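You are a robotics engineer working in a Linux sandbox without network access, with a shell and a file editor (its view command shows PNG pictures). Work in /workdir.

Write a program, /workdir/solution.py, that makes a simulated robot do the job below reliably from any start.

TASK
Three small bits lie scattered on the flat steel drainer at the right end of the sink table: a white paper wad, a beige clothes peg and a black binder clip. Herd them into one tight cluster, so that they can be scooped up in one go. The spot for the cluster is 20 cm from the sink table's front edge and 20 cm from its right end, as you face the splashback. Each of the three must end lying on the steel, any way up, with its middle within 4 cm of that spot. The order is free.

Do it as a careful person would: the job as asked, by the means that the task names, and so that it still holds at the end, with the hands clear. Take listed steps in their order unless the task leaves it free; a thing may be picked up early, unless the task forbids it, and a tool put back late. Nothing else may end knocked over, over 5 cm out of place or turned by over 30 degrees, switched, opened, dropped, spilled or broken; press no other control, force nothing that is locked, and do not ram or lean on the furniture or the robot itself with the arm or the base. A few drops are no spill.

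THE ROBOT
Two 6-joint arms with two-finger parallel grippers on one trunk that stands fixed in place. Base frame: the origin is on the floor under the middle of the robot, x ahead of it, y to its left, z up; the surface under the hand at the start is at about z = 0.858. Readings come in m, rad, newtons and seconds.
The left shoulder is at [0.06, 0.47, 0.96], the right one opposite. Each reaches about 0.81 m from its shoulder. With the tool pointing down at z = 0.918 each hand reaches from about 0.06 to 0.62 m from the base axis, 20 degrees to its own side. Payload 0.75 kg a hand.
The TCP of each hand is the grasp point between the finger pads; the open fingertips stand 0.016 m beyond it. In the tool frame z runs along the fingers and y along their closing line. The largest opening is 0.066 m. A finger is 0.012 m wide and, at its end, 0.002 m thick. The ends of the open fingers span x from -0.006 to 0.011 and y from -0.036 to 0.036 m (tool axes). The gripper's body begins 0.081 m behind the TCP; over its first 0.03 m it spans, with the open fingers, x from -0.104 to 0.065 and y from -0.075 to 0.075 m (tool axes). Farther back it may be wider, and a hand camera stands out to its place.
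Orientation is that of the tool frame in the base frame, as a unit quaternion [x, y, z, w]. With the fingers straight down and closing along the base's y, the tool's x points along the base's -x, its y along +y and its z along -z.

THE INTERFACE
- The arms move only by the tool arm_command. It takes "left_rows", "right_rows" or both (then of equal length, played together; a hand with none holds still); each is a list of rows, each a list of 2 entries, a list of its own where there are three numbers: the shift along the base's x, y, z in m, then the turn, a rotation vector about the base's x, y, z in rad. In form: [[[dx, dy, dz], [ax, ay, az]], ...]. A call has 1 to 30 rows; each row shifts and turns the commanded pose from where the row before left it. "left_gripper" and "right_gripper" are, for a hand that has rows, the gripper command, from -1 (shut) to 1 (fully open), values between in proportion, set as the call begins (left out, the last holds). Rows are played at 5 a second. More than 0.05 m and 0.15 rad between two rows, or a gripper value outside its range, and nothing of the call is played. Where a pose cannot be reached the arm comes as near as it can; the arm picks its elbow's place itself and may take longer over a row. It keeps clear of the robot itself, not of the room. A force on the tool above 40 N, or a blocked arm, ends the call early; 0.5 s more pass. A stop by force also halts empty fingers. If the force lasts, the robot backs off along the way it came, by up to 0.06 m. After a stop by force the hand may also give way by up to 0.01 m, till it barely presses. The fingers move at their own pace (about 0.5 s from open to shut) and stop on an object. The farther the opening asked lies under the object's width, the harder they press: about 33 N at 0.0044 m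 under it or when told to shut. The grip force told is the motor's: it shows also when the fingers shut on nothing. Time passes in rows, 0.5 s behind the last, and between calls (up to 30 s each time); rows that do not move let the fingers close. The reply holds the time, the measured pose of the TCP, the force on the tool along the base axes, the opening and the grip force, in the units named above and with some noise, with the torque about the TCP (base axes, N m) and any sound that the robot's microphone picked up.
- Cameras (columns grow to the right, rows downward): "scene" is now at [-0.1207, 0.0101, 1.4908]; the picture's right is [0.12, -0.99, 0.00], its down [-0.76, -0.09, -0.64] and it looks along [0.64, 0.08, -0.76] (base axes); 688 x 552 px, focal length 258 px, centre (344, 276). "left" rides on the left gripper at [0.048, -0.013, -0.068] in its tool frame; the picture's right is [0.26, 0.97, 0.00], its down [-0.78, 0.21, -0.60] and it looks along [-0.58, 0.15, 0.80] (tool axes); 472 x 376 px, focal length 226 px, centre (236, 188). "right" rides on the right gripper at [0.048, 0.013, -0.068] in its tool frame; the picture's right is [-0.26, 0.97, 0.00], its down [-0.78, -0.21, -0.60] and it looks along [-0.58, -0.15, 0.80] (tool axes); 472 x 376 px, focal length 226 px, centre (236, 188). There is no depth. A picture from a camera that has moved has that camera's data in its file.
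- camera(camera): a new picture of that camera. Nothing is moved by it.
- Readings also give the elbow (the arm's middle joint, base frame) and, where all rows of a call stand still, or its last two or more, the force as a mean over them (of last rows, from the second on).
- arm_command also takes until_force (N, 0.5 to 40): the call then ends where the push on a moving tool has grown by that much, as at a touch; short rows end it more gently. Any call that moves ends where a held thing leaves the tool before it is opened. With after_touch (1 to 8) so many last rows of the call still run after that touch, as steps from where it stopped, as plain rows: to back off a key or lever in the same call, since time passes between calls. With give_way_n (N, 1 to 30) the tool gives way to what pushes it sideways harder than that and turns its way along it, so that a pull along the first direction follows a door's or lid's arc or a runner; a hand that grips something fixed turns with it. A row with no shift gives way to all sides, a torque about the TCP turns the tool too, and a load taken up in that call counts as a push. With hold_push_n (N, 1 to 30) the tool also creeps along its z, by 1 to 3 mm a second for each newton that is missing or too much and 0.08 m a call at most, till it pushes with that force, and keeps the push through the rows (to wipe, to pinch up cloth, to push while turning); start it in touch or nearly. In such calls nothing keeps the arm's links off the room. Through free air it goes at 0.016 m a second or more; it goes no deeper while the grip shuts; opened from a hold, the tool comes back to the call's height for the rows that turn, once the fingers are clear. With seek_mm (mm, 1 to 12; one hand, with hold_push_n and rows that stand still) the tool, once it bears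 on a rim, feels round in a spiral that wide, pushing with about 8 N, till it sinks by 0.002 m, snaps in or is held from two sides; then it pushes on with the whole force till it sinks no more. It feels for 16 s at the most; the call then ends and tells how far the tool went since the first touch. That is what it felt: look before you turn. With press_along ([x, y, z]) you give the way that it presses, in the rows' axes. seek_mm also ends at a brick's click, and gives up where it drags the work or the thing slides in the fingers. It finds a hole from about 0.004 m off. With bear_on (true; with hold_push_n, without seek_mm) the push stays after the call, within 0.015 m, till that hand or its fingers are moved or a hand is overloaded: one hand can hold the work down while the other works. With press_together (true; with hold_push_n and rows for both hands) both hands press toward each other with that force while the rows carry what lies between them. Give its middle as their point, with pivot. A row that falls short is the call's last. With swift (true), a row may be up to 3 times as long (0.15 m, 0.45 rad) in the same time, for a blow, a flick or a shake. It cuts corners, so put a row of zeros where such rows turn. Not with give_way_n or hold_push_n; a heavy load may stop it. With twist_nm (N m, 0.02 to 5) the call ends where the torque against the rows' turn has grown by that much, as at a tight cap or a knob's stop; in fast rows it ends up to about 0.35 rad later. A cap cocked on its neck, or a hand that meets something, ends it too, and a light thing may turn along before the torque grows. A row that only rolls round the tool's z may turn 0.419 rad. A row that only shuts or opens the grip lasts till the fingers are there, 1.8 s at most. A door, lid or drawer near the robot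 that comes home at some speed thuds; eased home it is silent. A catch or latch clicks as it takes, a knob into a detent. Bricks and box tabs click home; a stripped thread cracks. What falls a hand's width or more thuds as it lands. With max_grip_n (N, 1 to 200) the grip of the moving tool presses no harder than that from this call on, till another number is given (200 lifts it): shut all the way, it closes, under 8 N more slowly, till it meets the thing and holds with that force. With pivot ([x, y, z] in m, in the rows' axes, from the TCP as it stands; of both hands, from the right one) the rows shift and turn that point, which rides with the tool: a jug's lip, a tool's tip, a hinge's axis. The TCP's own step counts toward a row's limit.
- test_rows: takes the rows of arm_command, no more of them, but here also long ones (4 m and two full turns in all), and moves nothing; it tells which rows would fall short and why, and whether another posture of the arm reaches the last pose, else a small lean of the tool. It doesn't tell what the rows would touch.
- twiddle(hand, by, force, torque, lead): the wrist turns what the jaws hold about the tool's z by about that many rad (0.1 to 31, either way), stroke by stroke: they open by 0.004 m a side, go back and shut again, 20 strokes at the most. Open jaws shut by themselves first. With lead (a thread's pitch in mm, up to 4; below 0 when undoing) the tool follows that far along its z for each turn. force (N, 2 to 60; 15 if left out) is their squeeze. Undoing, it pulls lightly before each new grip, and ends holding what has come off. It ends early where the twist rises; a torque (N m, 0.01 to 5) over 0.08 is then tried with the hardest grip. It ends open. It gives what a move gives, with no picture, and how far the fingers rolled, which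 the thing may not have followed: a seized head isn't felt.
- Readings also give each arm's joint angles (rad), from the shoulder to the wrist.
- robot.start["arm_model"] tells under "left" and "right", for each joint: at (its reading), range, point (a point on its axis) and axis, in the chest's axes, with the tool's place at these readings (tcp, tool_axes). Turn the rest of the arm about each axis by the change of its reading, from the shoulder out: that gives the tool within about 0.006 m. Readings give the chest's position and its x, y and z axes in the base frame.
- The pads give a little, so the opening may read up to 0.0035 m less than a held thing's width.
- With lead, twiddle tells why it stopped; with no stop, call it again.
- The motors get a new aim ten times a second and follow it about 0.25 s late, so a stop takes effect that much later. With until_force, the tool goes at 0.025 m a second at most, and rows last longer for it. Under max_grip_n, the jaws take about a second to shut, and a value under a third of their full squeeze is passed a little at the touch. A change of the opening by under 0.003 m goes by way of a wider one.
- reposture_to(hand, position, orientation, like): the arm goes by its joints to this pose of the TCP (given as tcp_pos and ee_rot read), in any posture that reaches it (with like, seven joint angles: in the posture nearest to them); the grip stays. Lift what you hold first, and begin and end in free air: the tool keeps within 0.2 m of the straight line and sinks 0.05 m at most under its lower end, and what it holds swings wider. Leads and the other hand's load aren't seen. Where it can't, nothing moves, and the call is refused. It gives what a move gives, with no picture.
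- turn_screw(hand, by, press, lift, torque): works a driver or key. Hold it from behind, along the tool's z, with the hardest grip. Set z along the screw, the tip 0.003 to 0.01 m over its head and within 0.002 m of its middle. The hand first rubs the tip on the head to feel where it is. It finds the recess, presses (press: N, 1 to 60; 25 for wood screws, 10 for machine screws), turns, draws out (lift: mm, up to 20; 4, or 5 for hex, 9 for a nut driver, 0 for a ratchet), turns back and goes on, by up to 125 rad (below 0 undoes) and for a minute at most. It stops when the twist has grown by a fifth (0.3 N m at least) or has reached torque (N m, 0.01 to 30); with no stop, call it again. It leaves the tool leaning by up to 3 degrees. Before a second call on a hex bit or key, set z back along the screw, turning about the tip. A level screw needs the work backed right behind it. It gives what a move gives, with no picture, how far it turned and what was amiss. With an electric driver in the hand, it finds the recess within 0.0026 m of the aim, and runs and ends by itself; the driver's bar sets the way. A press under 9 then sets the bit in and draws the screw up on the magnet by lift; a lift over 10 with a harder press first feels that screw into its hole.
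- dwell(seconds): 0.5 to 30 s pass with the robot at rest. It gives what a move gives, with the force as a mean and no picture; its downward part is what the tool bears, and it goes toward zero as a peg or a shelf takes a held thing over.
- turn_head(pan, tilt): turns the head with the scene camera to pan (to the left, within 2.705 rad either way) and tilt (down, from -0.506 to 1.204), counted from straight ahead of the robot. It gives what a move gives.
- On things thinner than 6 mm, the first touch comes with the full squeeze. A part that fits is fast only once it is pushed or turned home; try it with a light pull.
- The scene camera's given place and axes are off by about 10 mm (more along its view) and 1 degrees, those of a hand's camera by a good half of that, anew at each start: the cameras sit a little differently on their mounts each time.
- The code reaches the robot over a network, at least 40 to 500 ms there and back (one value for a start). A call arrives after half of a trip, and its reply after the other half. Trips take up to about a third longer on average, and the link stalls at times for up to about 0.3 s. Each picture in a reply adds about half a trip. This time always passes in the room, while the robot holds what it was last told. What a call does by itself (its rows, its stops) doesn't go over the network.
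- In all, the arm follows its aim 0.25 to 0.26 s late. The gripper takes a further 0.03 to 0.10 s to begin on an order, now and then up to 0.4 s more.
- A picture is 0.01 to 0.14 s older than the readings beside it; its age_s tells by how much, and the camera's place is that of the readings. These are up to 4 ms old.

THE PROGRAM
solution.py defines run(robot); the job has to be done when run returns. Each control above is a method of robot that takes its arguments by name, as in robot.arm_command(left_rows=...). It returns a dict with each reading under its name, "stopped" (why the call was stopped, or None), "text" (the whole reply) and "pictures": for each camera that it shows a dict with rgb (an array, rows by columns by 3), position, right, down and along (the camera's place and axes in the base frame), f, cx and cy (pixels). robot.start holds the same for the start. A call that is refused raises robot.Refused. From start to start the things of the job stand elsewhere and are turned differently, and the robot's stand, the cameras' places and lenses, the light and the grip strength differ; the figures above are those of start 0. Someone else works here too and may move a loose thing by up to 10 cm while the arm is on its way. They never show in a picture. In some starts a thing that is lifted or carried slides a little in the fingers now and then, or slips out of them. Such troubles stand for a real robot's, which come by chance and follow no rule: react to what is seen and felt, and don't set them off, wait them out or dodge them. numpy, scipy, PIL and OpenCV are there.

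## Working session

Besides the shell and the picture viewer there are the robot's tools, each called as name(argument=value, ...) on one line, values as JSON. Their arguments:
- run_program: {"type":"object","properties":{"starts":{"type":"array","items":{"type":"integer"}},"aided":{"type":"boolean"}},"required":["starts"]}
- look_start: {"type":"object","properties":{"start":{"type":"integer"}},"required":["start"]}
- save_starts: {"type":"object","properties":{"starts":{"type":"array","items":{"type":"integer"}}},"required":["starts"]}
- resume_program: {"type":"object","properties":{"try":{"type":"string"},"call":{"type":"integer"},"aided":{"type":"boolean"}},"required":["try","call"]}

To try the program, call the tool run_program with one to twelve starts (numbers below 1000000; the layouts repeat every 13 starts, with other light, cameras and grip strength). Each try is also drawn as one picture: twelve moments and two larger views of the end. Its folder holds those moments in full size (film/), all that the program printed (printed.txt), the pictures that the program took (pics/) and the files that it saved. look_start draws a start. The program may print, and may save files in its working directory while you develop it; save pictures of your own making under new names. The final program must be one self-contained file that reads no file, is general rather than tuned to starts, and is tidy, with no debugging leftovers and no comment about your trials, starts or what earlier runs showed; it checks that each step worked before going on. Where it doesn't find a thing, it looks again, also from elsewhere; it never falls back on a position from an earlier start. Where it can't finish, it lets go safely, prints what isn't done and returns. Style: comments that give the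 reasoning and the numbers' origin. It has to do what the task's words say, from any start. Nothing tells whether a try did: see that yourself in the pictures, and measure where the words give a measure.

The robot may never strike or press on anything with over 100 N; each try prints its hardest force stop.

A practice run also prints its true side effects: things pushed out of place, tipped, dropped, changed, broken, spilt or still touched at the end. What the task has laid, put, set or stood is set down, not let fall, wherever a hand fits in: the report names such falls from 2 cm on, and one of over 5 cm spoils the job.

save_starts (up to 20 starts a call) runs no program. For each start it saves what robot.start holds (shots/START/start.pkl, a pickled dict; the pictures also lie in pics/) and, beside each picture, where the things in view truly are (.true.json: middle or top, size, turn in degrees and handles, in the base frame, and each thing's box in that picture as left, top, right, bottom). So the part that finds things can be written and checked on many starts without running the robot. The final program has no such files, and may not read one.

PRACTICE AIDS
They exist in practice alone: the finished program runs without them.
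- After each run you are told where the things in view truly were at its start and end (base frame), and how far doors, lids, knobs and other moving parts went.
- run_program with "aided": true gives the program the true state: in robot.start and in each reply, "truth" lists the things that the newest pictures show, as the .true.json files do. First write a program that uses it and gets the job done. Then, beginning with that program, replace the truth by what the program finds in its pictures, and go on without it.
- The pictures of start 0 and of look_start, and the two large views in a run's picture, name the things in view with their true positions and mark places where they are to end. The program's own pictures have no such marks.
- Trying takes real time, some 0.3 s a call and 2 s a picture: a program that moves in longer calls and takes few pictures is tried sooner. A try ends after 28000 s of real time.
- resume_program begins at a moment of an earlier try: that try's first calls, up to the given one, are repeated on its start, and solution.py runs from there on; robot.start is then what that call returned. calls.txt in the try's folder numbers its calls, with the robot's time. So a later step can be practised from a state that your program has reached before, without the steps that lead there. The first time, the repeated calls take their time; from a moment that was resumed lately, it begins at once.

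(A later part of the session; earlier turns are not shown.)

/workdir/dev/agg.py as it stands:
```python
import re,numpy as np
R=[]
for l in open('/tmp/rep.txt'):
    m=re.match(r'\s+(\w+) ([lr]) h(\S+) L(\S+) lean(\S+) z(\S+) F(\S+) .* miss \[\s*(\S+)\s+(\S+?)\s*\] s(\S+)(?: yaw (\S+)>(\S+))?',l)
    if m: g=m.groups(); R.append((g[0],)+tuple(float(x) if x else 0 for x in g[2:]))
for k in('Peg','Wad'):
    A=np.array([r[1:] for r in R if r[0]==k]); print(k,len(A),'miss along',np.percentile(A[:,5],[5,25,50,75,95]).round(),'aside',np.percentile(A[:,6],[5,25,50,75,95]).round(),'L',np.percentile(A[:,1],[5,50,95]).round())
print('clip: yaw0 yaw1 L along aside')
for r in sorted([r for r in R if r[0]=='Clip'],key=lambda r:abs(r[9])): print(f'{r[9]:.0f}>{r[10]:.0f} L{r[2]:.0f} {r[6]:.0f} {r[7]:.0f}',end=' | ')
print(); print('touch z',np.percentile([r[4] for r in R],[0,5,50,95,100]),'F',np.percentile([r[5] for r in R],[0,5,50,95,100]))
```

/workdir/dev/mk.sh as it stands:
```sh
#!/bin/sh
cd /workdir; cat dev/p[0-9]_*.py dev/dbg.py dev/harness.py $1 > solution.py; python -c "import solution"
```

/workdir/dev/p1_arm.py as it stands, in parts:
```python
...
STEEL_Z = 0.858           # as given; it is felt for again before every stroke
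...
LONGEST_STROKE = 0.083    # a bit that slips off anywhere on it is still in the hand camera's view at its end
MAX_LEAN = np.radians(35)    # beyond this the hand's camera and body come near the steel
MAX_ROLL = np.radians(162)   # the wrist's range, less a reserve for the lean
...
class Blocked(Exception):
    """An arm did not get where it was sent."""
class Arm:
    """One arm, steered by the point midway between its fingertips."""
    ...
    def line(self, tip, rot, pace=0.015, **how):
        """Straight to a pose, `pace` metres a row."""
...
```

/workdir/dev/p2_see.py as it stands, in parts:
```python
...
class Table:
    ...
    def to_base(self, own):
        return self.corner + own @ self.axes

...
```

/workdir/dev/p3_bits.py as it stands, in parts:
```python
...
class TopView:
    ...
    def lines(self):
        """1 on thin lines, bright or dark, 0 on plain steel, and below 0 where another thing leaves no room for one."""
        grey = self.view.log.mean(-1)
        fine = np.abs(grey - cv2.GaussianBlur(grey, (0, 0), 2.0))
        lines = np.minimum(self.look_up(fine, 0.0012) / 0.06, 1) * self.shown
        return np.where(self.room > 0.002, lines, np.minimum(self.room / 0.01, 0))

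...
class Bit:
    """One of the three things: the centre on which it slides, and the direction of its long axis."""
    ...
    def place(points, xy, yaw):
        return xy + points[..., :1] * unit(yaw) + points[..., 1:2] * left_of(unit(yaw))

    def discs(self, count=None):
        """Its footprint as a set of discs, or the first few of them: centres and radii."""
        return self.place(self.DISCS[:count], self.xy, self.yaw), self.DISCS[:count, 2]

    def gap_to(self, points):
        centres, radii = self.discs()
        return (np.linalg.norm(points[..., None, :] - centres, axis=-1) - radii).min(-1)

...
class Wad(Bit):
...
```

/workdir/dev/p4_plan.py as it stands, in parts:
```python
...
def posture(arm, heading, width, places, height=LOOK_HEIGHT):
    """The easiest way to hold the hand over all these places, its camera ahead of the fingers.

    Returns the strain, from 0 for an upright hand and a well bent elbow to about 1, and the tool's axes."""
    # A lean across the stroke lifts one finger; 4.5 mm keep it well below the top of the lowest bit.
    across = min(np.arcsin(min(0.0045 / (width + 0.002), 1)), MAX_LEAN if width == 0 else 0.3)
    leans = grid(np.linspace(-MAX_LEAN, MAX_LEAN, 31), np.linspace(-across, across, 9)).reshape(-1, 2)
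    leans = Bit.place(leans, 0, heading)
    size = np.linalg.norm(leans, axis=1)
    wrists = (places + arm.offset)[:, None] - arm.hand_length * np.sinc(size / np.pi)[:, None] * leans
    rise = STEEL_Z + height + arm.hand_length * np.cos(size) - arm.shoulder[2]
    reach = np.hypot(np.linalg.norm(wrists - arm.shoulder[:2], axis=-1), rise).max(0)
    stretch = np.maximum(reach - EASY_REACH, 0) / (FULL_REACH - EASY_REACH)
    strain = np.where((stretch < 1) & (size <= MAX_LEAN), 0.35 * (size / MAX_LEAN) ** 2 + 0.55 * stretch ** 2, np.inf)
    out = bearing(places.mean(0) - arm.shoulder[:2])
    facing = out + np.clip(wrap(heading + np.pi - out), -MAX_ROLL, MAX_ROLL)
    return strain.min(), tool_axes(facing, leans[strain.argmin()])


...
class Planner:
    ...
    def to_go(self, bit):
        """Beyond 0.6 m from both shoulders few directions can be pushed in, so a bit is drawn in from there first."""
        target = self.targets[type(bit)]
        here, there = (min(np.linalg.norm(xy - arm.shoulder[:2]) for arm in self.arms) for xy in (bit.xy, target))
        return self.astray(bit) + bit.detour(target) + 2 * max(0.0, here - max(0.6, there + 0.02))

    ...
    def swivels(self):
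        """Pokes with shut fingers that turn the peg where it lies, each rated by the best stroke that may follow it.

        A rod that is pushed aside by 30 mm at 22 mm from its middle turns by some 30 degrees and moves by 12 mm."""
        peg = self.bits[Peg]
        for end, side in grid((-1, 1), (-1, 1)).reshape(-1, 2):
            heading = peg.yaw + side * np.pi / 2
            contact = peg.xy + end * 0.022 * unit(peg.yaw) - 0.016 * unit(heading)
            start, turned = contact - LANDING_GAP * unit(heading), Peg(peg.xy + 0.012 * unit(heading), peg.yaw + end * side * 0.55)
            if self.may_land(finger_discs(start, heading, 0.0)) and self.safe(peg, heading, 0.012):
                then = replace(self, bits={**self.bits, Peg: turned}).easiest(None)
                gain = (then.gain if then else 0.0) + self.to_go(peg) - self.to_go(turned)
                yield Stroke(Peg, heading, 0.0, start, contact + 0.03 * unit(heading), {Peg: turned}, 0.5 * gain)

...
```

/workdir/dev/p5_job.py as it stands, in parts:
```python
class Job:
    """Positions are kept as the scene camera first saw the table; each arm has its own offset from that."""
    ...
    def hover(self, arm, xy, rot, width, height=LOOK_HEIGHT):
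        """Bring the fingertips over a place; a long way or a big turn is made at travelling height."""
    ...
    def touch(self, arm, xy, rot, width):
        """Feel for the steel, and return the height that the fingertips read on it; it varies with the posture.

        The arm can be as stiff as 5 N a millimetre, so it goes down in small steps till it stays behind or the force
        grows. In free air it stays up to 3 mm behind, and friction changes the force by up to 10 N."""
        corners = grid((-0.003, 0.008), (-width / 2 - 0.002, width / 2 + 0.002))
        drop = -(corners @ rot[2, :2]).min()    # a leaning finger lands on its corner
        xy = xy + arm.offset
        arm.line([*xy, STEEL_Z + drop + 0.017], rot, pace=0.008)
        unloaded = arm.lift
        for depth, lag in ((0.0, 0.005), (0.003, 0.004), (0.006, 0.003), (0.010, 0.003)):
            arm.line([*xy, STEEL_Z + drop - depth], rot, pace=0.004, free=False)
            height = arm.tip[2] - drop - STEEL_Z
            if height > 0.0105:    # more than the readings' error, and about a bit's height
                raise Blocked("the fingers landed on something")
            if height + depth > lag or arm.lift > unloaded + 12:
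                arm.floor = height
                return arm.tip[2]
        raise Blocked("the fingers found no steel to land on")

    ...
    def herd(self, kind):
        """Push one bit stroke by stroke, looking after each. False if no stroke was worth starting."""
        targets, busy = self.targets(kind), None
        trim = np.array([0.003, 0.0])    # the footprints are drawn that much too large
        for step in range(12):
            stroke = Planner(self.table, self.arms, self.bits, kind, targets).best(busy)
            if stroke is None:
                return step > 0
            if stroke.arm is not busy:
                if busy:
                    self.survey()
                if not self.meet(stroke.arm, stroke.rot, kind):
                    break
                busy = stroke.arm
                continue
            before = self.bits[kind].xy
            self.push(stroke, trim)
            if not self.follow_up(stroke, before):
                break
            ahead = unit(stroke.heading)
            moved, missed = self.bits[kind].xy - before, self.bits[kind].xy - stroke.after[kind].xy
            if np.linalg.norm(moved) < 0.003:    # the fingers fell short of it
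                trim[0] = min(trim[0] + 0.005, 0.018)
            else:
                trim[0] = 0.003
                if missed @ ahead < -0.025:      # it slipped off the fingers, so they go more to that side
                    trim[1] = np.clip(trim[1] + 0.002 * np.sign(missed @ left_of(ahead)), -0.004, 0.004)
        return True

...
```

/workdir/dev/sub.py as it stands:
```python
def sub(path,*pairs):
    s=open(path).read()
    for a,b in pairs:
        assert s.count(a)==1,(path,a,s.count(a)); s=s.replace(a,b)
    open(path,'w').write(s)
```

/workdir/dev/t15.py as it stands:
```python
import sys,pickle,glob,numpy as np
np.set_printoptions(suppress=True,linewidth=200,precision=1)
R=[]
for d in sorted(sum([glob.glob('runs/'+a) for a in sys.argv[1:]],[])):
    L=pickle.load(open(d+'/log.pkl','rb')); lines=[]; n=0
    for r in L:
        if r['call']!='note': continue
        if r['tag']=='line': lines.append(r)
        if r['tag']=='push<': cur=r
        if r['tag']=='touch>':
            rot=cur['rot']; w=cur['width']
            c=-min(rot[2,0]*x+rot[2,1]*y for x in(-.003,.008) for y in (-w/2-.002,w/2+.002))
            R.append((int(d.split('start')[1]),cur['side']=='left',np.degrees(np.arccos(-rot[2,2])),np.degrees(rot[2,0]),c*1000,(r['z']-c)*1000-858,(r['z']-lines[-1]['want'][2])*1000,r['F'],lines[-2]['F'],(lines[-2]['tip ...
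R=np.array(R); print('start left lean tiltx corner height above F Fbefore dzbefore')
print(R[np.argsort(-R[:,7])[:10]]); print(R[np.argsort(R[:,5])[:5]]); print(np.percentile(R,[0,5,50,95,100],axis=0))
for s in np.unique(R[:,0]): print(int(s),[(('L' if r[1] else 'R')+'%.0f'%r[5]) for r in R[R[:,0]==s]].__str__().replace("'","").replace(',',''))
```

run_program(starts=[39,40,41,42,43,44,45,46,47,48,49,50], aided=true)

```text
start 39: the program ran to its end; ended at 342 s after 189 calls; force stops 0; side effects: none; picture: runs/009_start39/film.png
truly, at the start (base frame, m): drainer top [0.54, -0.02, 0.858], turned -90.0 degrees; clothes peg middle [0.426, 0.067, 0.863], turned 160.0 degrees; binder clip middle [0.231, 0.218, 0.866], turned 31.0 degrees; roller brush middle [0.435, 0.429, 0.712], turned to 0.0 degrees (shut 0.0, open 360.0)
truly, at the end (base frame, m): drainer top [0.54, -0.02, 0.858], turned -90.0 degrees; clothes peg middle [0.402, -0.048, 0.863], turned 174.0 degrees; binder clip middle [0.405, -0.013, 0.866], turned -6.0 degrees; roller brush middle [0.435, 0.429, 0.712], turned to 0.0 degrees (shut 0.0, open 360.0)
truly, parts that move: roller brush turns from 0 (shut) to 360 (open) degrees: 0 at the start, 0 to 0 on the way, 0 at the end
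Done: the clothes peg lies 1.9 cm from the spot.
Done: the binder clip lies 1.4 cm from the spot.
Done: the paper wad lies 2.2 cm from the spot.

start 40: the program ran to its end; ended at 232 s after 123 calls; force stops 0; side effects: none; picture: runs/009_start40/film.png
truly, at the start (base frame, m): paper wad middle [0.257, -0.042, 0.862], turned -108.0 degrees; drainer top [0.54, -0.02, 0.858], turned -90.0 degrees; clothes peg middle [0.539, 0.104, 0.863], turned 156.0 degrees; binder clip middle [0.318, 0.081, 0.866], turned 46.0 degrees
truly, at the end (base frame, m): paper wad middle [0.39, -0.031, 0.862], turned -107.0 degrees; drainer top [0.54, -0.02, 0.858], turned -90.0 degrees; clothes peg middle [0.415, -0.006, 0.863], turned 148.0 degrees; binder clip middle [0.421, -0.04, 0.866], turned 73.0 degrees; roller brush middle [0.435, 0.429, 0.712], turned to 0.0 degrees (shut 0.0, open 360.0)
truly, parts that move: roller brush turns from 0 (shut) to 360 (open) degrees: 0 at the start, 0 to 0 on the way, 0 at the end
Done: the clothes peg lies 2.4 cm from the spot.
Done: the binder clip lies 2.0 cm from the spot.
Done: the paper wad lies 1.4 cm from the spot.

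start 41: the program ran to its end; ended at 712 s after 378 calls; force stops 0; side effects: none; picture: runs/009_start41/film.png
truly, at the start (base frame, m): paper wad middle [0.307, -0.042, 0.862], turned -108.0 degrees; drainer top [0.59, -0.02, 0.858], turned -90.0 degrees; clothes peg middle [0.516, 0.095, 0.863], turned 137.0 degrees; binder clip middle [0.271, 0.13, 0.866], turned 27.0 degrees
truly, at the end (base frame, m): paper wad middle [0.436, -0.044, 0.862], turned -82.0 degrees; drainer top [0.59, -0.02, 0.858], turned -90.0 degrees; clothes peg middle [0.475, -0.028, 0.863], turned 47.0 degrees; binder clip middle [0.464, -0.008, 0.866], turned -43.0 degrees; roller brush middle [0.485, 0.429, 0.712], turned to 0.0 degrees (shut 0.0, open 360.0)
truly, parts that move: roller brush turns from 0 (shut) to 360 (open) degrees: 0 at the start, 0 to 0 on the way, 0 at the end; suction switch turns from 0 (shut) to 22 (open) degrees: 0 at the start, 0 to 0 on the way, 0 at the end
Done: the clothes peg lies 1.9 cm from the spot.
Done: the binder clip lies 2.2 cm from the spot.
Done: the paper wad lies 2.5 cm from the spot.

start 42: the program ran to its end; ended at 498 s after 250 calls; force stops 0; side effects: none; picture: runs/009_start42/film.png
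truly, at the start (base frame, m): drainer top [0.54, -0.02, 0.858], turned -90.0 degrees; clothes peg middle [0.448, 0.125, 0.863], turned 96.0 degrees; binder clip middle [0.271, 0.134, 0.866], turned 100.0 degrees; roller brush middle [0.435, 0.429, 0.712], turned to 0.0 degrees (shut 0.0, open 360.0)
truly, at the end (base frame, m): paper wad middle [0.397, -0.045, 0.862], turned 51.0 degrees; drainer top [0.54, -0.02, 0.858], turned -90.0 degrees; clothes peg middle [0.412, -0.047, 0.863], turned -119.0 degrees; binder clip middle [0.402, -0.008, 0.866], turned 122.0 degrees; roller brush middle [0.435, 0.429, 0.712], turned to 0.0 degrees (shut 0.0, open 360.0)
truly, parts that move: roller brush turns from 0 (shut) to 360 (open) degrees: 0 at the start, 0 to 0 on the way, 0 at the end
Done: the clothes peg lies 2.3 cm from the spot.
Done: the binder clip lies 1.9 cm from the spot.
Done: the paper wad lies 1.9 cm from the spot.

start 43: the program ran to its end; ended at 464 s after 236 calls; force stops 0; side effects: none; picture: runs/009_start43/film.png
truly, at the start (base frame, m): paper wad middle [0.257, -0.042, 0.862], turned -108.0 degrees; drainer top [0.54, -0.02, 0.858], turned -90.0 degrees; clothes peg middle [0.423, 0.138, 0.863], turned -81.0 degrees; binder clip middle [0.327, 0.11, 0.866], turned 105.0 degrees; roller brush middle [0.435, 0.429, 0.712], turned to 0.0 degrees (shut 0.0, open 360.0)
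truly, at the end (base frame, m): paper wad middle [0.384, -0.036, 0.862], turned -53.0 degrees; drainer top [0.54, -0.02, 0.858], turned -90.0 degrees; clothes peg middle [0.402, -0.047, 0.863], turned 115.0 degrees; binder clip middle [0.404, -0.009, 0.866], turned 71.0 degrees; roller brush middle [0.435, 0.429, 0.712], turned to 0.0 degrees (shut 0.0, open 360.0)
truly, parts that move: roller brush turns from 0 (shut) to 360 (open) degrees: 0 at the start, 0 to 0 on the way, 0 at the end
Done: the clothes peg lies 1.9 cm from the spot.
Done: the binder clip lies 1.8 cm from the spot.
Done: the paper wad lies 2.1 cm from the spot.

start 44: the program ran to its end; ended at 293 s after 158 calls; force stops 0; side effects: none; picture: runs/009_start44/film.png
truly, at the start (base frame, m): paper wad middle [0.257, -0.042, 0.862], turned -108.0 degrees; drainer top [0.54, -0.02, 0.858], turned -90.0 degrees; clothes peg middle [0.493, 0.088, 0.863], turned 152.0 degrees; binder clip middle [0.243, 0.089, 0.866], turned 125.0 degrees
truly, at the end (base frame, m): paper wad middle [0.399, -0.049, 0.862], turned -70.0 degrees; drainer top [0.54, -0.02, 0.858], turned -90.0 degrees; clothes peg middle [0.428, -0.033, 0.863], turned -178.0 degrees; binder clip middle [0.398, -0.014, 0.866], turned 129.0 degrees; roller brush middle [0.435, 0.429, 0.712], turned to 0.0 degrees (shut 0.0, open 360.0)
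truly, parts that move: roller brush turns from 0 (shut) to 360 (open) degrees: 0 at the start, 0 to 0 on the way, 0 at the end
Done: the clothes peg lies 2.5 cm from the spot.
Done: the binder clip lies 1.3 cm from the spot.
Done: the paper wad lies 2.0 cm from the spot.

start 45: the program ran to its end; ended at 339 s after 145 calls; force stops 0; side effects: none; picture: runs/009_start45/film.png
truly, at the start (base frame, m): drainer top [0.54, -0.02, 0.858], turned -90.0 degrees; clothes peg middle [0.468, 0.157, 0.863], turned 110.0 degrees; binder clip middle [0.317, 0.049, 0.866], turned 120.0 degrees; roller brush middle [0.435, 0.429, 0.712], turned to 0.0 degrees (shut 0.0, open 360.0)
truly, at the end (base frame, m): paper wad middle [0.386, -0.029, 0.862], turned -99.0 degrees; drainer top [0.54, -0.02, 0.858], turned -90.0 degrees; clothes peg middle [0.401, -0.006, 0.863], turned -172.0 degrees; binder clip middle [0.398, -0.04, 0.866], turned 116.0 degrees; roller brush middle [0.435, 0.429, 0.712], turned to 0.0 degrees (shut 0.0, open 360.0)
truly, parts that move: roller brush turns from 0 (shut) to 360 (open) degrees: 0 at the start, 0 to 0 on the way, 0 at the end
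Done: the clothes peg lies 1.9 cm from the spot.
Done: the binder clip lies 1.5 cm from the spot.
Done: the paper wad lies 1.7 cm from the spot.

start 46: the program ran to its end; ended at 557 s after 290 calls; force stops 0; side effects: none; picture: runs/009_start46/film.png
truly, at the start (base frame, m): paper wad middle [0.257, -0.092, 0.862], turned -108.0 degrees; drainer top [0.54, -0.07, 0.858], turned -90.0 degrees; clothes peg middle [0.299, 0.113, 0.863], turned 134.0 degrees; binder clip middle [0.227, 0.134, 0.866], turned -36.0 degrees; roller brush middle [0.435, 0.379, 0.712], turned to 0.0 degrees (shut 0.0, open 360.0)
truly, at the end (base frame, m): paper wad middle [0.378, -0.074, 0.862], turned -72.0 degrees; drainer top [0.54, -0.07, 0.858], turned -90.0 degrees; clothes peg middle [0.409, -0.091, 0.863], turned -179.0 degrees; binder clip middle [0.398, -0.057, 0.866], turned 5.0 degrees; roller brush middle [0.435, 0.379, 0.712], turned to 0.0 degrees (shut 0.0, open 360.0)
truly, parts that move: roller brush turns from 0 (shut) to 360 (open) degrees: 0 at the start, 0 to 0 on the way, 0 at the end
Done: the clothes peg lies 1.5 cm from the spot.
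Done: the binder clip lies 2.1 cm from the spot.
Done: the paper wad lies 2.5 cm from the spot.

start 47: the program ran to its end; ended at 352 s after 176 calls; force stops 0; side effects: none; picture: runs/009_start47/film.png
truly, at the start (base frame, m): paper wad middle [0.257, -0.042, 0.862], turned -108.0 degrees; drainer top [0.54, -0.02, 0.858], turned -90.0 degrees; clothes peg middle [0.311, 0.017, 0.863], turned -162.0 degrees; binder clip middle [0.228, 0.154, 0.866], turned 94.0 degrees
truly, at the end (base frame, m): paper wad middle [0.404, -0.039, 0.862], turned -71.0 degrees; drainer top [0.54, -0.02, 0.858], turned -90.0 degrees; clothes peg middle [0.416, -0.047, 0.863], turned -105.0 degrees; binder clip middle [0.385, -0.014, 0.866], turned 111.0 degrees; roller brush middle [0.435, 0.429, 0.712], turned to 0.0 degrees (shut 0.0, open 360.0)
truly, parts that move: roller brush turns from 0 (shut) to 360 (open) degrees: 0 at the start, 0 to 0 on the way, 0 at the end
Done: the clothes peg lies 2.6 cm from the spot.
Done: the binder clip lies 2.1 cm from the spot.
Done: the paper wad lies 1.0 cm from the spot.

start 48: the program ran to its end; ended at 370 s after 175 calls; force stops 0; side effects: none; picture: runs/009_start48/film.png
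truly, at the start (base frame, m): paper wad middle [0.307, 0.008, 0.862], turned -108.0 degrees; drainer top [0.59, 0.03, 0.858], turned -90.0 degrees; clothes peg middle [0.523, 0.105, 0.863], turned 52.0 degrees; binder clip middle [0.39, 0.1, 0.866], turned -104.0 degrees; roller brush middle [0.485, 0.479, 0.712], turned to 0.0 degrees (shut 0.0, open 360.0)
truly, at the end (base frame, m): paper wad middle [0.434, 0.03, 0.863], turned -129.0 degrees; drainer top [0.59, 0.03, 0.858], turned -90.0 degrees; clothes peg middle [0.477, 0.023, 0.863], turned -35.0 degrees; binder clip middle [0.457, 0.01, 0.866], turned -118.0 degrees
truly, parts that move: roller brush turns from 0 (shut) to 360 (open) degrees: 0 at the start, 0 to 0 on the way, 0 at the end
Done: the clothes peg lies 2.1 cm from the spot.
Done: the binder clip lies 1.8 cm from the spot.
Done: the paper wad lies 2.3 cm from the spot.

start 49: the program ran to its end; ended at 340 s after 164 calls; force stops 0; side effects: none; picture: runs/009_start49/film.png
truly, at the start (base frame, m): paper wad middle [0.257, -0.042, 0.862], turned -108.0 degrees; drainer top [0.54, -0.02, 0.858], turned -90.0 degrees; clothes peg middle [0.456, 0.159, 0.863], turned 136.0 degrees; binder clip middle [0.332, 0.15, 0.866], turned 24.0 degrees; roller brush middle [0.435, 0.429, 0.712], turned to 0.0 degrees (shut 0.0, open 360.0)
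truly, at the end (base frame, m): drainer top [0.54, -0.02, 0.858], turned -90.0 degrees; clothes peg middle [0.396, -0.013, 0.863], turned 180.0 degrees; binder clip middle [0.413, -0.049, 0.866], turned 16.0 degrees; roller brush middle [0.435, 0.429, 0.712], turned to 0.0 degrees (shut 0.0, open 360.0)
truly, parts that move: roller brush turns from 0 (shut) to 360 (open) degrees: 0 at the start, 0 to 0 on the way, 0 at the end
Done: the clothes peg lies 1.4 cm from the spot.
Done: the binder clip lies 2.3 cm from the spot.
Done: the paper wad lies 1.8 cm from the spot.

start 50: the program ran to its end; ended at 317 s after 134 calls; force stops 0; side effects: none; picture: runs/009_start50/film.png
truly, at the start (base frame, m): paper wad middle [0.257, -0.092, 0.862], turned -108.0 degrees; drainer top [0.54, -0.07, 0.858], turned -90.0 degrees; clothes peg middle [0.445, 0.077, 0.863], turned 153.0 degrees; binder clip middle [0.299, 0.0, 0.866], turned -61.0 degrees
truly, at the end (base frame, m): drainer top [0.54, -0.07, 0.858], turned -90.0 degrees; clothes peg middle [0.406, -0.05, 0.863], turned -122.0 degrees; binder clip middle [0.397, -0.09, 0.866], turned -34.0 degrees; roller brush middle [0.435, 0.379, 0.712], turned to 0.0 degrees (shut 0.0, open 360.0)
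truly, parts that move: roller brush turns from 0 (shut) to 360 (open) degrees: 0 at the start, 0 to 0 on the way, 0 at the end
Done: the clothes peg lies 2.6 cm from the spot.
Done: the binder clip lies 1.3 cm from the spot.
Done: the paper wad lies 2.4 cm from the spot.
```

```bash
cd /workdir; ls runs/009_start39 | head -20; ls runs/009_start39/film | head -20; cat runs/009_start39/printed.txt; head -5 runs/009_start39/calls.txt; python dev/rep.py '009_*' > /tmp/rep.txt; python dev/agg.py; python dev/t15.py '009_*' | sed -n '1,5p;17,21p'; grep -c LOST /tmp/rep.txt; grep -E "STOP|LOST" /tmp/rep.txt
```

```text
calls.txt
film
film.png
log.pkl
pics
printed.txt
solution.py
00_0s.png
01_22s.png
02_38s.png
03_62s.png
04_84s.png
05_103s.png
06_123s.png
07_153s.png
08_197s.png
09_246s.png
10_292s.png
11_342s.png
Done: the clothes peg lies 1.9 cm from the spot.
Done: the binder clip lies 1.4 cm from the spot.
Done: the paper wad lies 2.2 cm from the spot.
1 2.8 s arm_command
2 6.0 s arm_command
3 7.1 s turn_head
4 7.2 s camera
5 13.1 s arm_command
Peg 50 miss along [-2.  0.  1.  3.  9.] aside [-13.  -7.  -3.  -0.   6.] L [12. 51. 83.]
Wad 30 miss along [-3. -1. -0.  2.  3.] aside [-7. -1.  2.  4.  7.] L [14. 54. 82.]
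clip: yaw0 yaw1 L along aside
3>-6 L18 7 -1 | -10>-3 L22 -0 -1 | 47>30 L82 -1 -6 | 48>48 L30 -1 -5 | 75>88 L82 2 7 | -77>-87 L82 6 -4 | -90>-103 L38 3 -2 | -92>-98 L82 2 -5 | 93>120 L50 -3 2 | 94>93 L14 5 1 | -98>-128 L82 0 -10 | 108>95 L22 4 3 | -108>-112 L82 2 -14 | 110>130 L82 -0 7 | -112>-125 L82 4 -3 | -117>-113 L82 3 5 | -118>-118 L62 -1 -3 | -122>-115 L18 -2 -3 | -122>-118 L82 -1 -8 | 127>127 L14 -0 4 | -130>-123 L82 -4 -9 | 130>127 L82 1 4 | 132>135 L82 -2 8 | -132>-122 L82 -2 -5 | -133>-137 L78 -3 -9 | 143>124 L82 2 4 | 143>137 L82 -1 9 | 143>133 L6 1 3 | -150>-140 L18 8 -2 | 150>150 L22 7 0 | 152>155 L54 0 1 | -152>-148 L18 6 0 | 153>123 L82 2 2 | -153>-143 L18 -1 -5 | 153>157 L26 16 -1 | -163>-110 L82 7 23 | -174>177 L82 7 -4 | 175>165 L82 -2 -10 | 175>168 L82 8 -10 | 175>-178 L14 5 2 | 177>-180 L10 0 -0 | 177>173 L82 1 -3 | 
touch z [-3.7   -1.8    0.8    4.195  6.1  ] F [-1.   6.1 16.  20.  23. ]
start left lean tiltx corner height above F Fbefore dzbefore
[[39.   1.   0.   0.   0.   1.2  4.2 23.2 13.8  1.2]
 [41.   1.   0.   0.   0.   2.1  5.1 22.7 17.8  2.2]
 [49.   1.   0.   0.   0.  -0.4  5.6 21.8 17.4  2.6]
 [39.   1.   0.   0.   0.   1.   1.  21.7  7.8  0.8]
[[ 39.    0.    0.  -30.8   0.   -7.    1.   -1.   -1.3  -1.1]
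 [ 39.    0.    0.   -4.6   0.   -2.4   3.6   5.7   2.4   0.8]
 [ 44.    1.    4.7   0.    0.7  -0.2   5.   15.6  10.8   2. ]
 [ 49.    1.   20.3  16.    3.3   2.1   6.8  20.5  16.3   3.8]
 [ 50.    1.   33.7  20.5   6.6   3.3   7.   23.2  17.8   4. ]]
0
```

View /workdir/runs/009_start39/film.png

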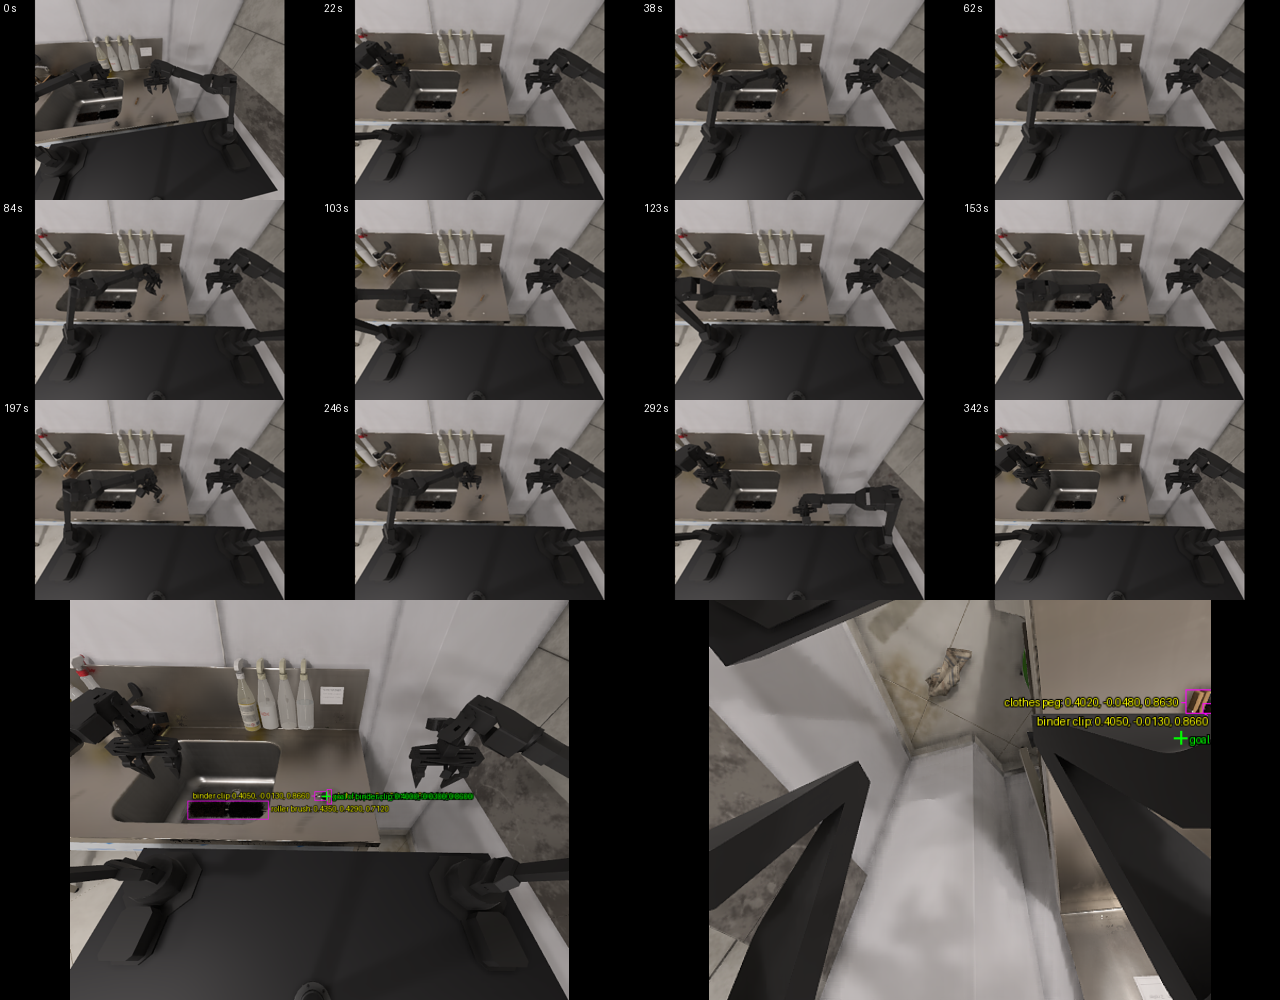

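```bash
cd /workdir; cat > dev/t18.py <<'E'
import sys,pickle,glob,numpy as np
for d in sorted(sum([glob.glob('runs/'+a) for a in sys.argv[1:]],[])):
    L=pickle.load(open(d+'/log.pkl','rb')); lines=[]
    for i,r in enumerate(L):
        if r['call']!='note': continue
        if r['tag']=='line': lines.append(r)
        if r['tag']=='push<': cur=r
        if r['tag']=='touch>':
            k=len(lines)-1
            while not lines[k]['free']: k-=1
            seq=lines[k:]
            if r['F']<11 or len(seq)==2 or len(seq)==5:
                print(d[-2:],cur['side'][0],cur['kind'],'h%.0f lean%.0f'%(np.degrees(cur['heading']),np.degrees(np.arccos(-cur['rot'][2,2]))),' | '.join('%.1f>%.1f F%.0f'%(s['want'][2]*1000-858,s['tip'][2]*1000-858,s['F']) for s in seq))
E
python dev/t18.py '009_*'; python dev/rep.py '009_start41' '009_start46' | cut -c1-200
```

```text
39 l Clip h305 lean0 17.0>17.8 F8 | 0.0>1.0 F22
40 l Clip h280 lean12 18.2>17.4 F6 | 1.2>1.1 F6 | -1.8>0.1 F6 | -4.8>-1.9 F13 | -8.8>-1.8 F12
40 l Peg h215 lean25 22.5>23.1 F6 | 5.5>5.0 F6 | 2.5>4.0 F2 | -0.5>4.1 F9
41 l Peg h190 lean34 23.6>23.9 F5 | 6.6>6.4 F5 | 3.6>3.7 F3 | 0.6>4.2 F4
41 l Peg h0 lean14 20.0>19.6 F5 | 3.0>4.0 F9 | -0.0>4.0 F9
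42 l Peg h220 lean0 17.0>15.8 F5 | 0.0>-1.2 F14 | -3.0>-1.1 F5 | -6.0>-1.3 F5
42 r Peg h355 lean0 17.0>12.0 F-0 | 0.0>-0.1 F4 | -3.0>1.2 F-1
42 r Peg h340 lean2 17.6>19.4 F6 | 0.6>-0.4 F7 | -2.4>-0.3 F1 | -5.4>-0.2 F3
42 l Clip h315 lean10 18.3>19.2 F6 | 1.3>2.3 F6 | -1.7>-0.3 F4 | -4.7>-0.4 F10
42 r Wad h350 lean2 17.1>17.0 F6 | 0.1>-0.6 F11 | -2.9>-0.6 F6 | -5.9>-0.7 F8
43 l Peg h-6 lean22 18.3>16.7 F6 | 1.3>0.3 F5 | -1.7>-0.9 F-1 | -4.7>-1.3 F6
44 l Peg h230 lean12 19.9>20.8 F6 | 2.9>4.2 F-1 | -0.1>-0.6 F-1 | -3.1>-2.0 F3 | -7.1>-1.8 F5
44 l Peg h245 lean20 20.3>18.4 F6 | 3.3>1.7 F5 | 0.3>-1.3 F2 | -2.7>-3.8 F2 | -6.7>-3.7 F8
44 l Clip h330 lean8 18.0>16.1 F6 | 1.0>1.9 F6 | -2.0>-1.1 F5 | -5.0>-2.1 F11 | -9.0>-2.1 F19
44 r Wad h335 lean0 17.0>16.9 F6 | 0.0>1.4 F10 | -3.0>1.4 F8
45 l Peg h240 lean2 17.6>17.5 F6 | 0.6>2.0 F12 | -2.4>2.0 F4
46 l Clip h290 lean21 19.0>20.4 F6 | 2.0>2.0 F6 | -1.0>0.9 F9 | -4.0>0.9 F11
== runs/009_start41
 survey Peg [ 70. 108.] 136 0.63 Clip [-166.  134.] 120 0.89 Wad [-142.  -22.] 0 0.69
  look left Peg [34. -9.] 0.61 off [0. 0.]
 survey Peg [118.  89.] 132 0.60 Clip [-167.  135.] 120 0.90 Wad [-142.  -22.] 0 0.70
 survey Peg [119.  88.] 132 0.61 Clip [-166.  135.] 120 0.91 Wad [-142.  -22.] 0 0.70
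  look left Peg [-15.  12.] 0.67 off [0. 0.]
 survey Peg [118.  88.] 132 0.61 Clip [-166.  135.] 120 0.90 Wad [-142.  -22.] 0 0.69
  Peg l h190 L83 lean34 z4.2 F4 low none dz[-2,3,1,1,1,0,-1] dy[0,-1,0,0,0,1,1] miss [ 9. -0.] s0.51 yaw -56>-86 true [ 1. 10.]3 
  Peg l h230 L56 lean11 z6.1 F17 low [4. 5.] 0.53 dz[-2,1,-1,2,-1,-1] dy[-1,0,2,0,2,-2] miss [  8. -11.] s0.71 yaw 54>76 true [1. 5.]2 
  Peg l h0 L36 lean14 z4.0 F9 low [1. 3.] 0.71 dz[-2,-1,2,0,0,0] dy[1,0,1,0,1,0] miss [0. 2.] s0.71 yaw -54>88 true [-3.  3.]2 
  Peg l h215 L45 lean20 z4.4 F14 low [-7. -1.] 0.43 dz[-1,2,3,3,2,2] dy[1,0,1,-3,3,-1] miss [17. -8.] s0.58 yaw 53>59 true [-0.  7.]2 
  Peg l h340 L55 lean23 z3.3 F14 low [2. 2.] 0.74 dz[-1,1,0,0,0,0] dy[1,-2,1,0,0,0] miss [ 1. -1.] s0.68 yaw -66>88 true [-2.  5.]3 
 survey Peg [ 11. -13.] 62 0.63 Clip [-167.  136.] 117 0.89 Wad [-142.  -21.] 0 0.70
  look left Clip [-8. -6.] 0.79 off [-14.5  12. ]
  Clip l h330 L82 lean0 z2.1 F23 low none dz[-1,0,0,-1,1,-1,0,0,0,-2] dy[1,0,-2,2,0,0,0,1,0,1] miss [2. 2.] s0.67 yaw 153>123 true [-2.  9.]2 
  Clip l h310 L82 lean2 z2.5 F19 low [0. 3.] 0.64 dz[-1,1,0,0,-1,0,0] dy[0,0,1,-1,1,-1,0] miss [-1.  9.] s0.72 yaw 143>137 true [-2.  8.]1 
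  Clip l h295 L54 lean15 z3.5 F12 low [-2.  6.] 0.45 dz[1,-1,0,1,1,1] dy[0,-2,3,1,-1,-1] miss [0. 1.] s0.70 yaw 152>155 true [-0. 10.]3 P
 survey Peg [ 12. -14.] 64 0.63 Clip [-20. -13.] 87 0.80 Wad [-142.  -22.] 0 0.69
  look right Peg [ -4. -14.] 0.51 Clip [-1. -8.] 0.59 off [-14.5  12. ]
 survey Peg [ 12. -13.] 64 0.63 Clip [-20. -12.] 90 0.80 Wad [-142.  -21.] 0 0.70
  Clip r h300 L6 lean13 z1.2 F12 low none dz[-1,3,0,0,-1] dy[-1,1,-1,1,-1] miss [1. 3.] s0.57 yaw 143>133 true [-1.  3.]-2 P
 survey Peg [ 12. -13.] 66 0.56 Clip [-15. -17.] 77 0.77 Wad [-142.  -21.] 0 0.70
  look right Wad [ 4. -4.] 0.87 off [-16.8   1. ]
  Wad r h5 L82 lean0 z-1.0 F17 low [ 0. -1.] 0.81 dz[-1,3,-1,-1,0,0,0] dy[-2,1,1,-2,0,-1,0] miss [-0.  8.] s0.79 true [-1.  1.] 
  Wad r h355 L54 lean10 z-0.1 F13 low [ 0. -1.] 0.67 dz[1,2,-1,0,-1,1] dy[-1,2,-1,-1,1,-1] miss [-1. -0.] s0.73 true [-3.  2.] PC
 survey Peg [ 37. -17.] 78 0.54 Clip [ 14. -22.] 87 0.86 Wad [ -8. -13.] 0 0.79
  look right Peg [2. 3.] 0.55 Clip [5. 6.] 0.63 Wad [6. 2.] 0.35 off [-13.3  -2.5]
  Peg r h170 L12 lean18 z0.3 F12 low [-2.  0.] 0.65 dz[-1,0,2,0,-1] dy[1,0,-1,0,-1] miss [ 9. -3.] s0.68 yaw 90>66 true [ 1. -2.]0 C
 survey Peg [18. -9.] 54 0.58 Clip [-9. -9.] 60 0.86 Wad [-31.   1.] 0 0.78
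  look right Peg [-9. -3.] 0.79 Clip [-5.  1.] 0.70 Wad [-4.  0.] 0.69 off [-8.8  0.5]
  Wad r h330 L22 lean9 z-0.2 F14 low [ 0. -1.] 0.50 dz[-1,3,0,0,0] dy[-1,1,2,-2,0] miss [-2. -3.] s0.65 true [-2.  2.] PC
 survey Peg [ 33. -16.] 70 0.54 Clip [  9. -17.] 73 0.79 Wad [-14. -12.] 0 0.81
  look right Peg [2. 1.] 0.57 Clip [2. 4.] 0.69 Wad [5. 2.] 0.85 off [-13.8   0.5]
  Peg r h162 L12 lean18 z-0.2 F15 low [-2.  0.] 0.66 dz[-1,2,1,0,-1] dy[1,-1,0,0,-1] miss [ 8. -3.] s0.73 yaw -90>62 true [ 1. -3.]-1 C
 survey Peg [14. -5.] 42 0.59 Clip [-9. -0.] 43 0.81 Wad [-35.   7.] 0 0.78
  look right Peg [-6. -5.] 0.83 Clip [-4. -1.] 0.75 Wad [-3. -3.] 0.89 off [-11.8   2.5]
  Wad r h335 L26 lean10 z-0.4 F15 low [-0. -2.] 0.78 dz[0,1,-1,0,1] dy[0,1,-2,0,1] miss [-1. -1.] s0.77 true [-1.  0.] PC
 survey Peg [ 32. -15.] 62 0.55 Clip [13. -6.] 60 0.88 Wad [-14.  -7.] 0 0.73
  look right Peg [3. 1.] 0.59 Clip [3. 3.] 0.78 Wad [6. 2.] 0.82 off [-15.3  -0.5]
  Peg r h154 L12 lean18 z-0.3 F14 low [-2. -1.] 0.66 dz[0,1,1,-1,-2] dy[1,-1,0,0,0] miss [ 5. -4.] s0.73 yaw -90>58 true [-0. -2.]-2 CW
 survey Peg [18. -4.] 32 0.61 Clip [-4. 11.] 47 0.81 Wad [-24.  -0.] 0 0.94
  look left Peg [8. 2.] 0.75 Clip [13.  2.] 0.76 Wad [11.  2.] 0.63 off [-22.   6.]
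  Clip l h280 L14 lean18 z4.6 F15 low [-2.  3.] 0.64 dz[-1,1,0,-1] dy[-1,0,0,-1] miss [-0.  4.] s0.74 yaw 127>127 true [3. 8.]0 PW
 survey Peg [ 25. -13.] 44 0.57 Clip [ 5. -4.] 43 0.86 Wad [-24.  -0.] 0 0.76
  look right Peg [-5. -3.] 0.74 Clip [-4. -1.] 0.69 Wad [-1. -1.] 0.69 off [-12.3   1. ]
  Wad r h295 L22 lean13 z1.3 F12 low [ 0. -1.] 0.68 dz[2,1,0,0,-1] dy[0,1,0,0,0] miss [ 3. -1.] s0.68 true [-2.  3.] PC
 survey Peg [ 24. -12.] 44 0.58 Clip [ 3. -2.] 47 0.87 Wad [-15. -25.] 0 0.75
== runs/009_start46
 survey Peg [-103.  183.] 134 0.65 Clip [-184.  189.] -130 0.88 Wad [-142.  -18.] 0 0.59
  look left Peg [-5. -5.] 0.63 off [0. 0.]
  Peg l h260 L83 lean0 z0.1 F19 low [-0.  2.] 0.62 dz[-1,-3,1,-1,0,0,0,0,1,1] dy[-1,-3,2,0,-1,0,1,-1,2,1] miss [  0. -12.] s0.61 yaw 56>84 true [-0.  3.]3 
  Peg l h290 L80 lean5 z0.1 F19 low [-1.  2.] 0.63 dz[-1,-1,-1,1,1,-1,3] dy[-1,0,-1,0,-1,1,1] miss [ -2. -14.] s0.61 yaw 54>78 true [0. 4.]2 
 survey Peg [-117.   25.] 6 0.53 Clip [-184.  189.] -130 0.90 Wad [-142.  -18.] 0 0.59
  look right Peg [ 6. -8.] 0.64 Wad [ 8. -8.] 0.64 off [-4.5 -5. ]
  Peg r h315 L80 lean0 z-2.1 F17 low [-4.  1.] 0.62 dz[-1,1,2,1,-1,0,0] dy[-2,1,1,1,0,1,0] miss [ -1. -13.] s0.59 yaw 55>89 true [ 3. -4.]4 
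  Peg r h350 L60 lean0 z-1.2 F18 low [-3.  3.] 0.60 dz[-1,1,0,0,0,0] dy[-1,-1,2,-1,1,0] miss [ -0. -14.] s0.59 yaw 54>74 true [ 2. -5.]2 
  Peg r h120 L47 lean0 z-1.3 F17 low [ 0. -0.] 0.41 dz[2,-1,-1,0,0,0] dy[0,1,0,-1,0,-2] miss [-2.  1.] s0.69 yaw -56>-90 true [ 5. -6.]3 
  Peg r h335 L48 lean0 z-1.3 F16 low [-5.  4.] 0.62 dz[-1,1,1,1,-1,1] dy[-2,1,1,-1,0,1] miss [  1. -10.] s0.64 yaw 55>81 true [ 1. -5.]2 
  Peg r h110 L48 lean0 z-1.6 F15 low [ 1. -1.] 0.37 dz[0,0,0,1,-1,1] dy[1,-1,-1,0,0,0] miss [-1.  2.] s0.73 yaw -54>-90 true [ 5. -6.]3 
  Peg r h325 L24 lean0 z-1.5 F12 low [-6.  2.] 0.63 dz[1,-2,-1,0,0] dy[1,0,-1,-2,1] miss [ 3. -5.] s0.62 yaw 55>79 true [ 1. -5.]2 
 survey Peg [  9. -27.] 42 0.66 Clip [-183.  189.] -130 0.90 Wad [-142.  -17.] 0 0.60
  look left Clip [2. 2.] 0.60 off [-4.5 -5. ]
  Clip l h310 L82 lean0 z-0.3 F18 low [-2.  3.] 0.68 dz[0,-1,1,-1,-1,1,1,0,-1,2] dy[0,0,-1,0,1,0,-1,1,0,0] miss [-0.  7.] s0.68 yaw 110>130 true [0. 6.]2 
  Clip l h310 L82 lean0 z-0.7 F20 low [-1.  1.] 0.79 dz[0,-1,1,0,0,-1,0] dy[1,1,0,0,1,-1,1] miss [1. 4.] s0.78 yaw 130>127 true [0. 6.]1 
  Clip l h305 L82 lean16 z-0.1 F13 low [-1.  2.] 0.76 dz[1,-1,-1,-1,0,0,5] dy[-1,-1,0,1,0,0,0] miss [-2.  8.] s0.76 yaw 132>135 true [-0.  6.]0 P
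  Clip l h290 L22 lean21 z0.9 F11 low [-3.  4.] 0.54 dz[-1,0,0,1,2] dy[0,-1,1,0,0] miss [7. 0.] s0.68 yaw 150>150 true [2. 6.]2 P
 survey Peg [ 13. -33.] 38 0.65 Clip [ -8. -15.] 80 0.79 Wad [-142.  -18.] 0 0.59
  look right Peg [-2. -4.] 0.72 Clip [-1. -6.] 0.49 off [  2.3 -12.8]
  Peg r h132 L12 lean0 z-1.7 F15 low [4. 0.] 0.63 dz[-1,0,2,0,0] dy[2,0,-1,1,-4] miss [ 3. -6.] s0.76 yaw -90>52 true [ 4. -6.]3 C
 survey Peg [  8. -18.] -4 0.52 Clip [-13.  -1.] 96 0.88 Wad [-142.  -18.] 0 0.60
  look right Wad [-2.  2.] 0.66 off [  1.  -17.5]
  Wad r h5 L82 lean0 z-1.8 F19 low [-2.  3.] 0.60 dz[-1,1,0,0,0,0,0] dy[-1,2,-1,0,1,-1,1] miss [ 0. -2.] s0.79 true [ 4. -2.] 
  Wad r h20 L38 lean0 z-1.8 F17 low [-1.  3.] 0.71 dz[0,0,0,0,2] dy[0,0,-1,0,2] miss [-1.  1.] s0.71 true [ 2. -3.] PC
 survey Peg [  7. -16.] 0 0.52 Clip [-2.  1.] 100 0.84 Wad [-25.   2.] 0 0.84
```

```bash
cd /workdir; python - <<'E'
import sys; sys.path.insert(0,'dev')
from sub import sub
sub('dev/p4_plan.py',
('''    leans = Bit.place(leans, 0, heading)
    size = np.linalg.norm(leans, axis=1)
''','''    size = np.linalg.norm(leans, axis=1)
    # The gripper's body begins 97 mm above the tips and stands out 104 mm behind, 65 mm ahead and 75 mm sideways.
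    dip = np.maximum(0.104 * leans[:, 0], -0.065 * leans[:, 0]) + 0.075 * np.abs(leans[:, 1])
    clear = (size <= MAX_LEAN) & (0.097 * np.cos(size) - dip * np.sinc(size / np.pi) > 0.025)
    leans, size = Bit.place(leans[clear], 0, heading), size[clear]
'''),
('''np.where((stretch < 1) & (size <= MAX_LEAN), ''','''np.where(stretch < 1, '''),
('''                gain = (then.gain if then else 0.0) + self.to_go(peg) - self.to_go(turned)
''','''                centres, radii = turned.discs()
                shove = sum(max(0.0, (radii - other.gap_to(centres)).max()) for other in self.others)
                gain = (then.gain if then else 0.0) + self.to_go(peg) - self.to_go(turned) - 1.3 * shove
'''))
sub('dev/p1_arm.py',("# beyond this the hand's camera and body come near the steel","# leaning the hand outwards adds up to 12 cm of reach"))
sub('dev/p5_job.py',
("(0.010, 0.003)):","(0.010, 0.003), (0.014, 0.003)):"),
("trim = np.array([0.003, 0.0])    # the footprints are drawn that much too large","trim = np.array([0.002, 0.0])    # the footprints are drawn that much too large"),
("trim[0] = 0.003","trim[0] = 0.002"))
E
cat > /tmp/fault.py <<'E'

# fault injection, by the table's place in the layout and the light
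_jf=Job.find; _js=Job.survey; _jp=Job.push; _ln=Arm.line
_state={'n':0,'lines':0}
def _mode(s): return int(abs(s.robot.start['left_joint angles'][0]*1e6)+s.robot.start['pictures']['scene']['rgb'][::7,::7].sum())%4
def _find2(s,kind,view,centre,radius,others,slack=0.0):
    m=_mode(s)
    if radius>.2:
        if m==0 and kind is Wad: return None
        if m==1 and kind is Clip and Clip not in s.close: return None
        if m==2 and kind is Wad and not s.decoys: return Wad(s.table.to_base(np.array([.12,.08])),0.,.5)
    return _jf(s,kind,view,centre,radius,others,slack)
Job.find=_find2
def _push2(s,stroke,trim):
    _state['n']+=1
    if _state['n']==1: print('mode',_mode(s))
    if _mode(s)==3 and _state['n'] in (1,4):
        s.hover(stroke.arm,stroke.feel,stroke.rot,stroke.width)
        try:
            for d in (0.0,.008,.016,.024,.032): stroke.arm.line([*(stroke.feel+stroke.arm.offset),STEEL_Z-d],stroke.rot,pace=.003,free=False)
        except Blocked: raise
        raise Blocked('injected')
    return _jp(s,stroke,trim)
Job.push=_push2
E
sh dev/mk.sh /tmp/fault.py
```

```text
(no output)
```

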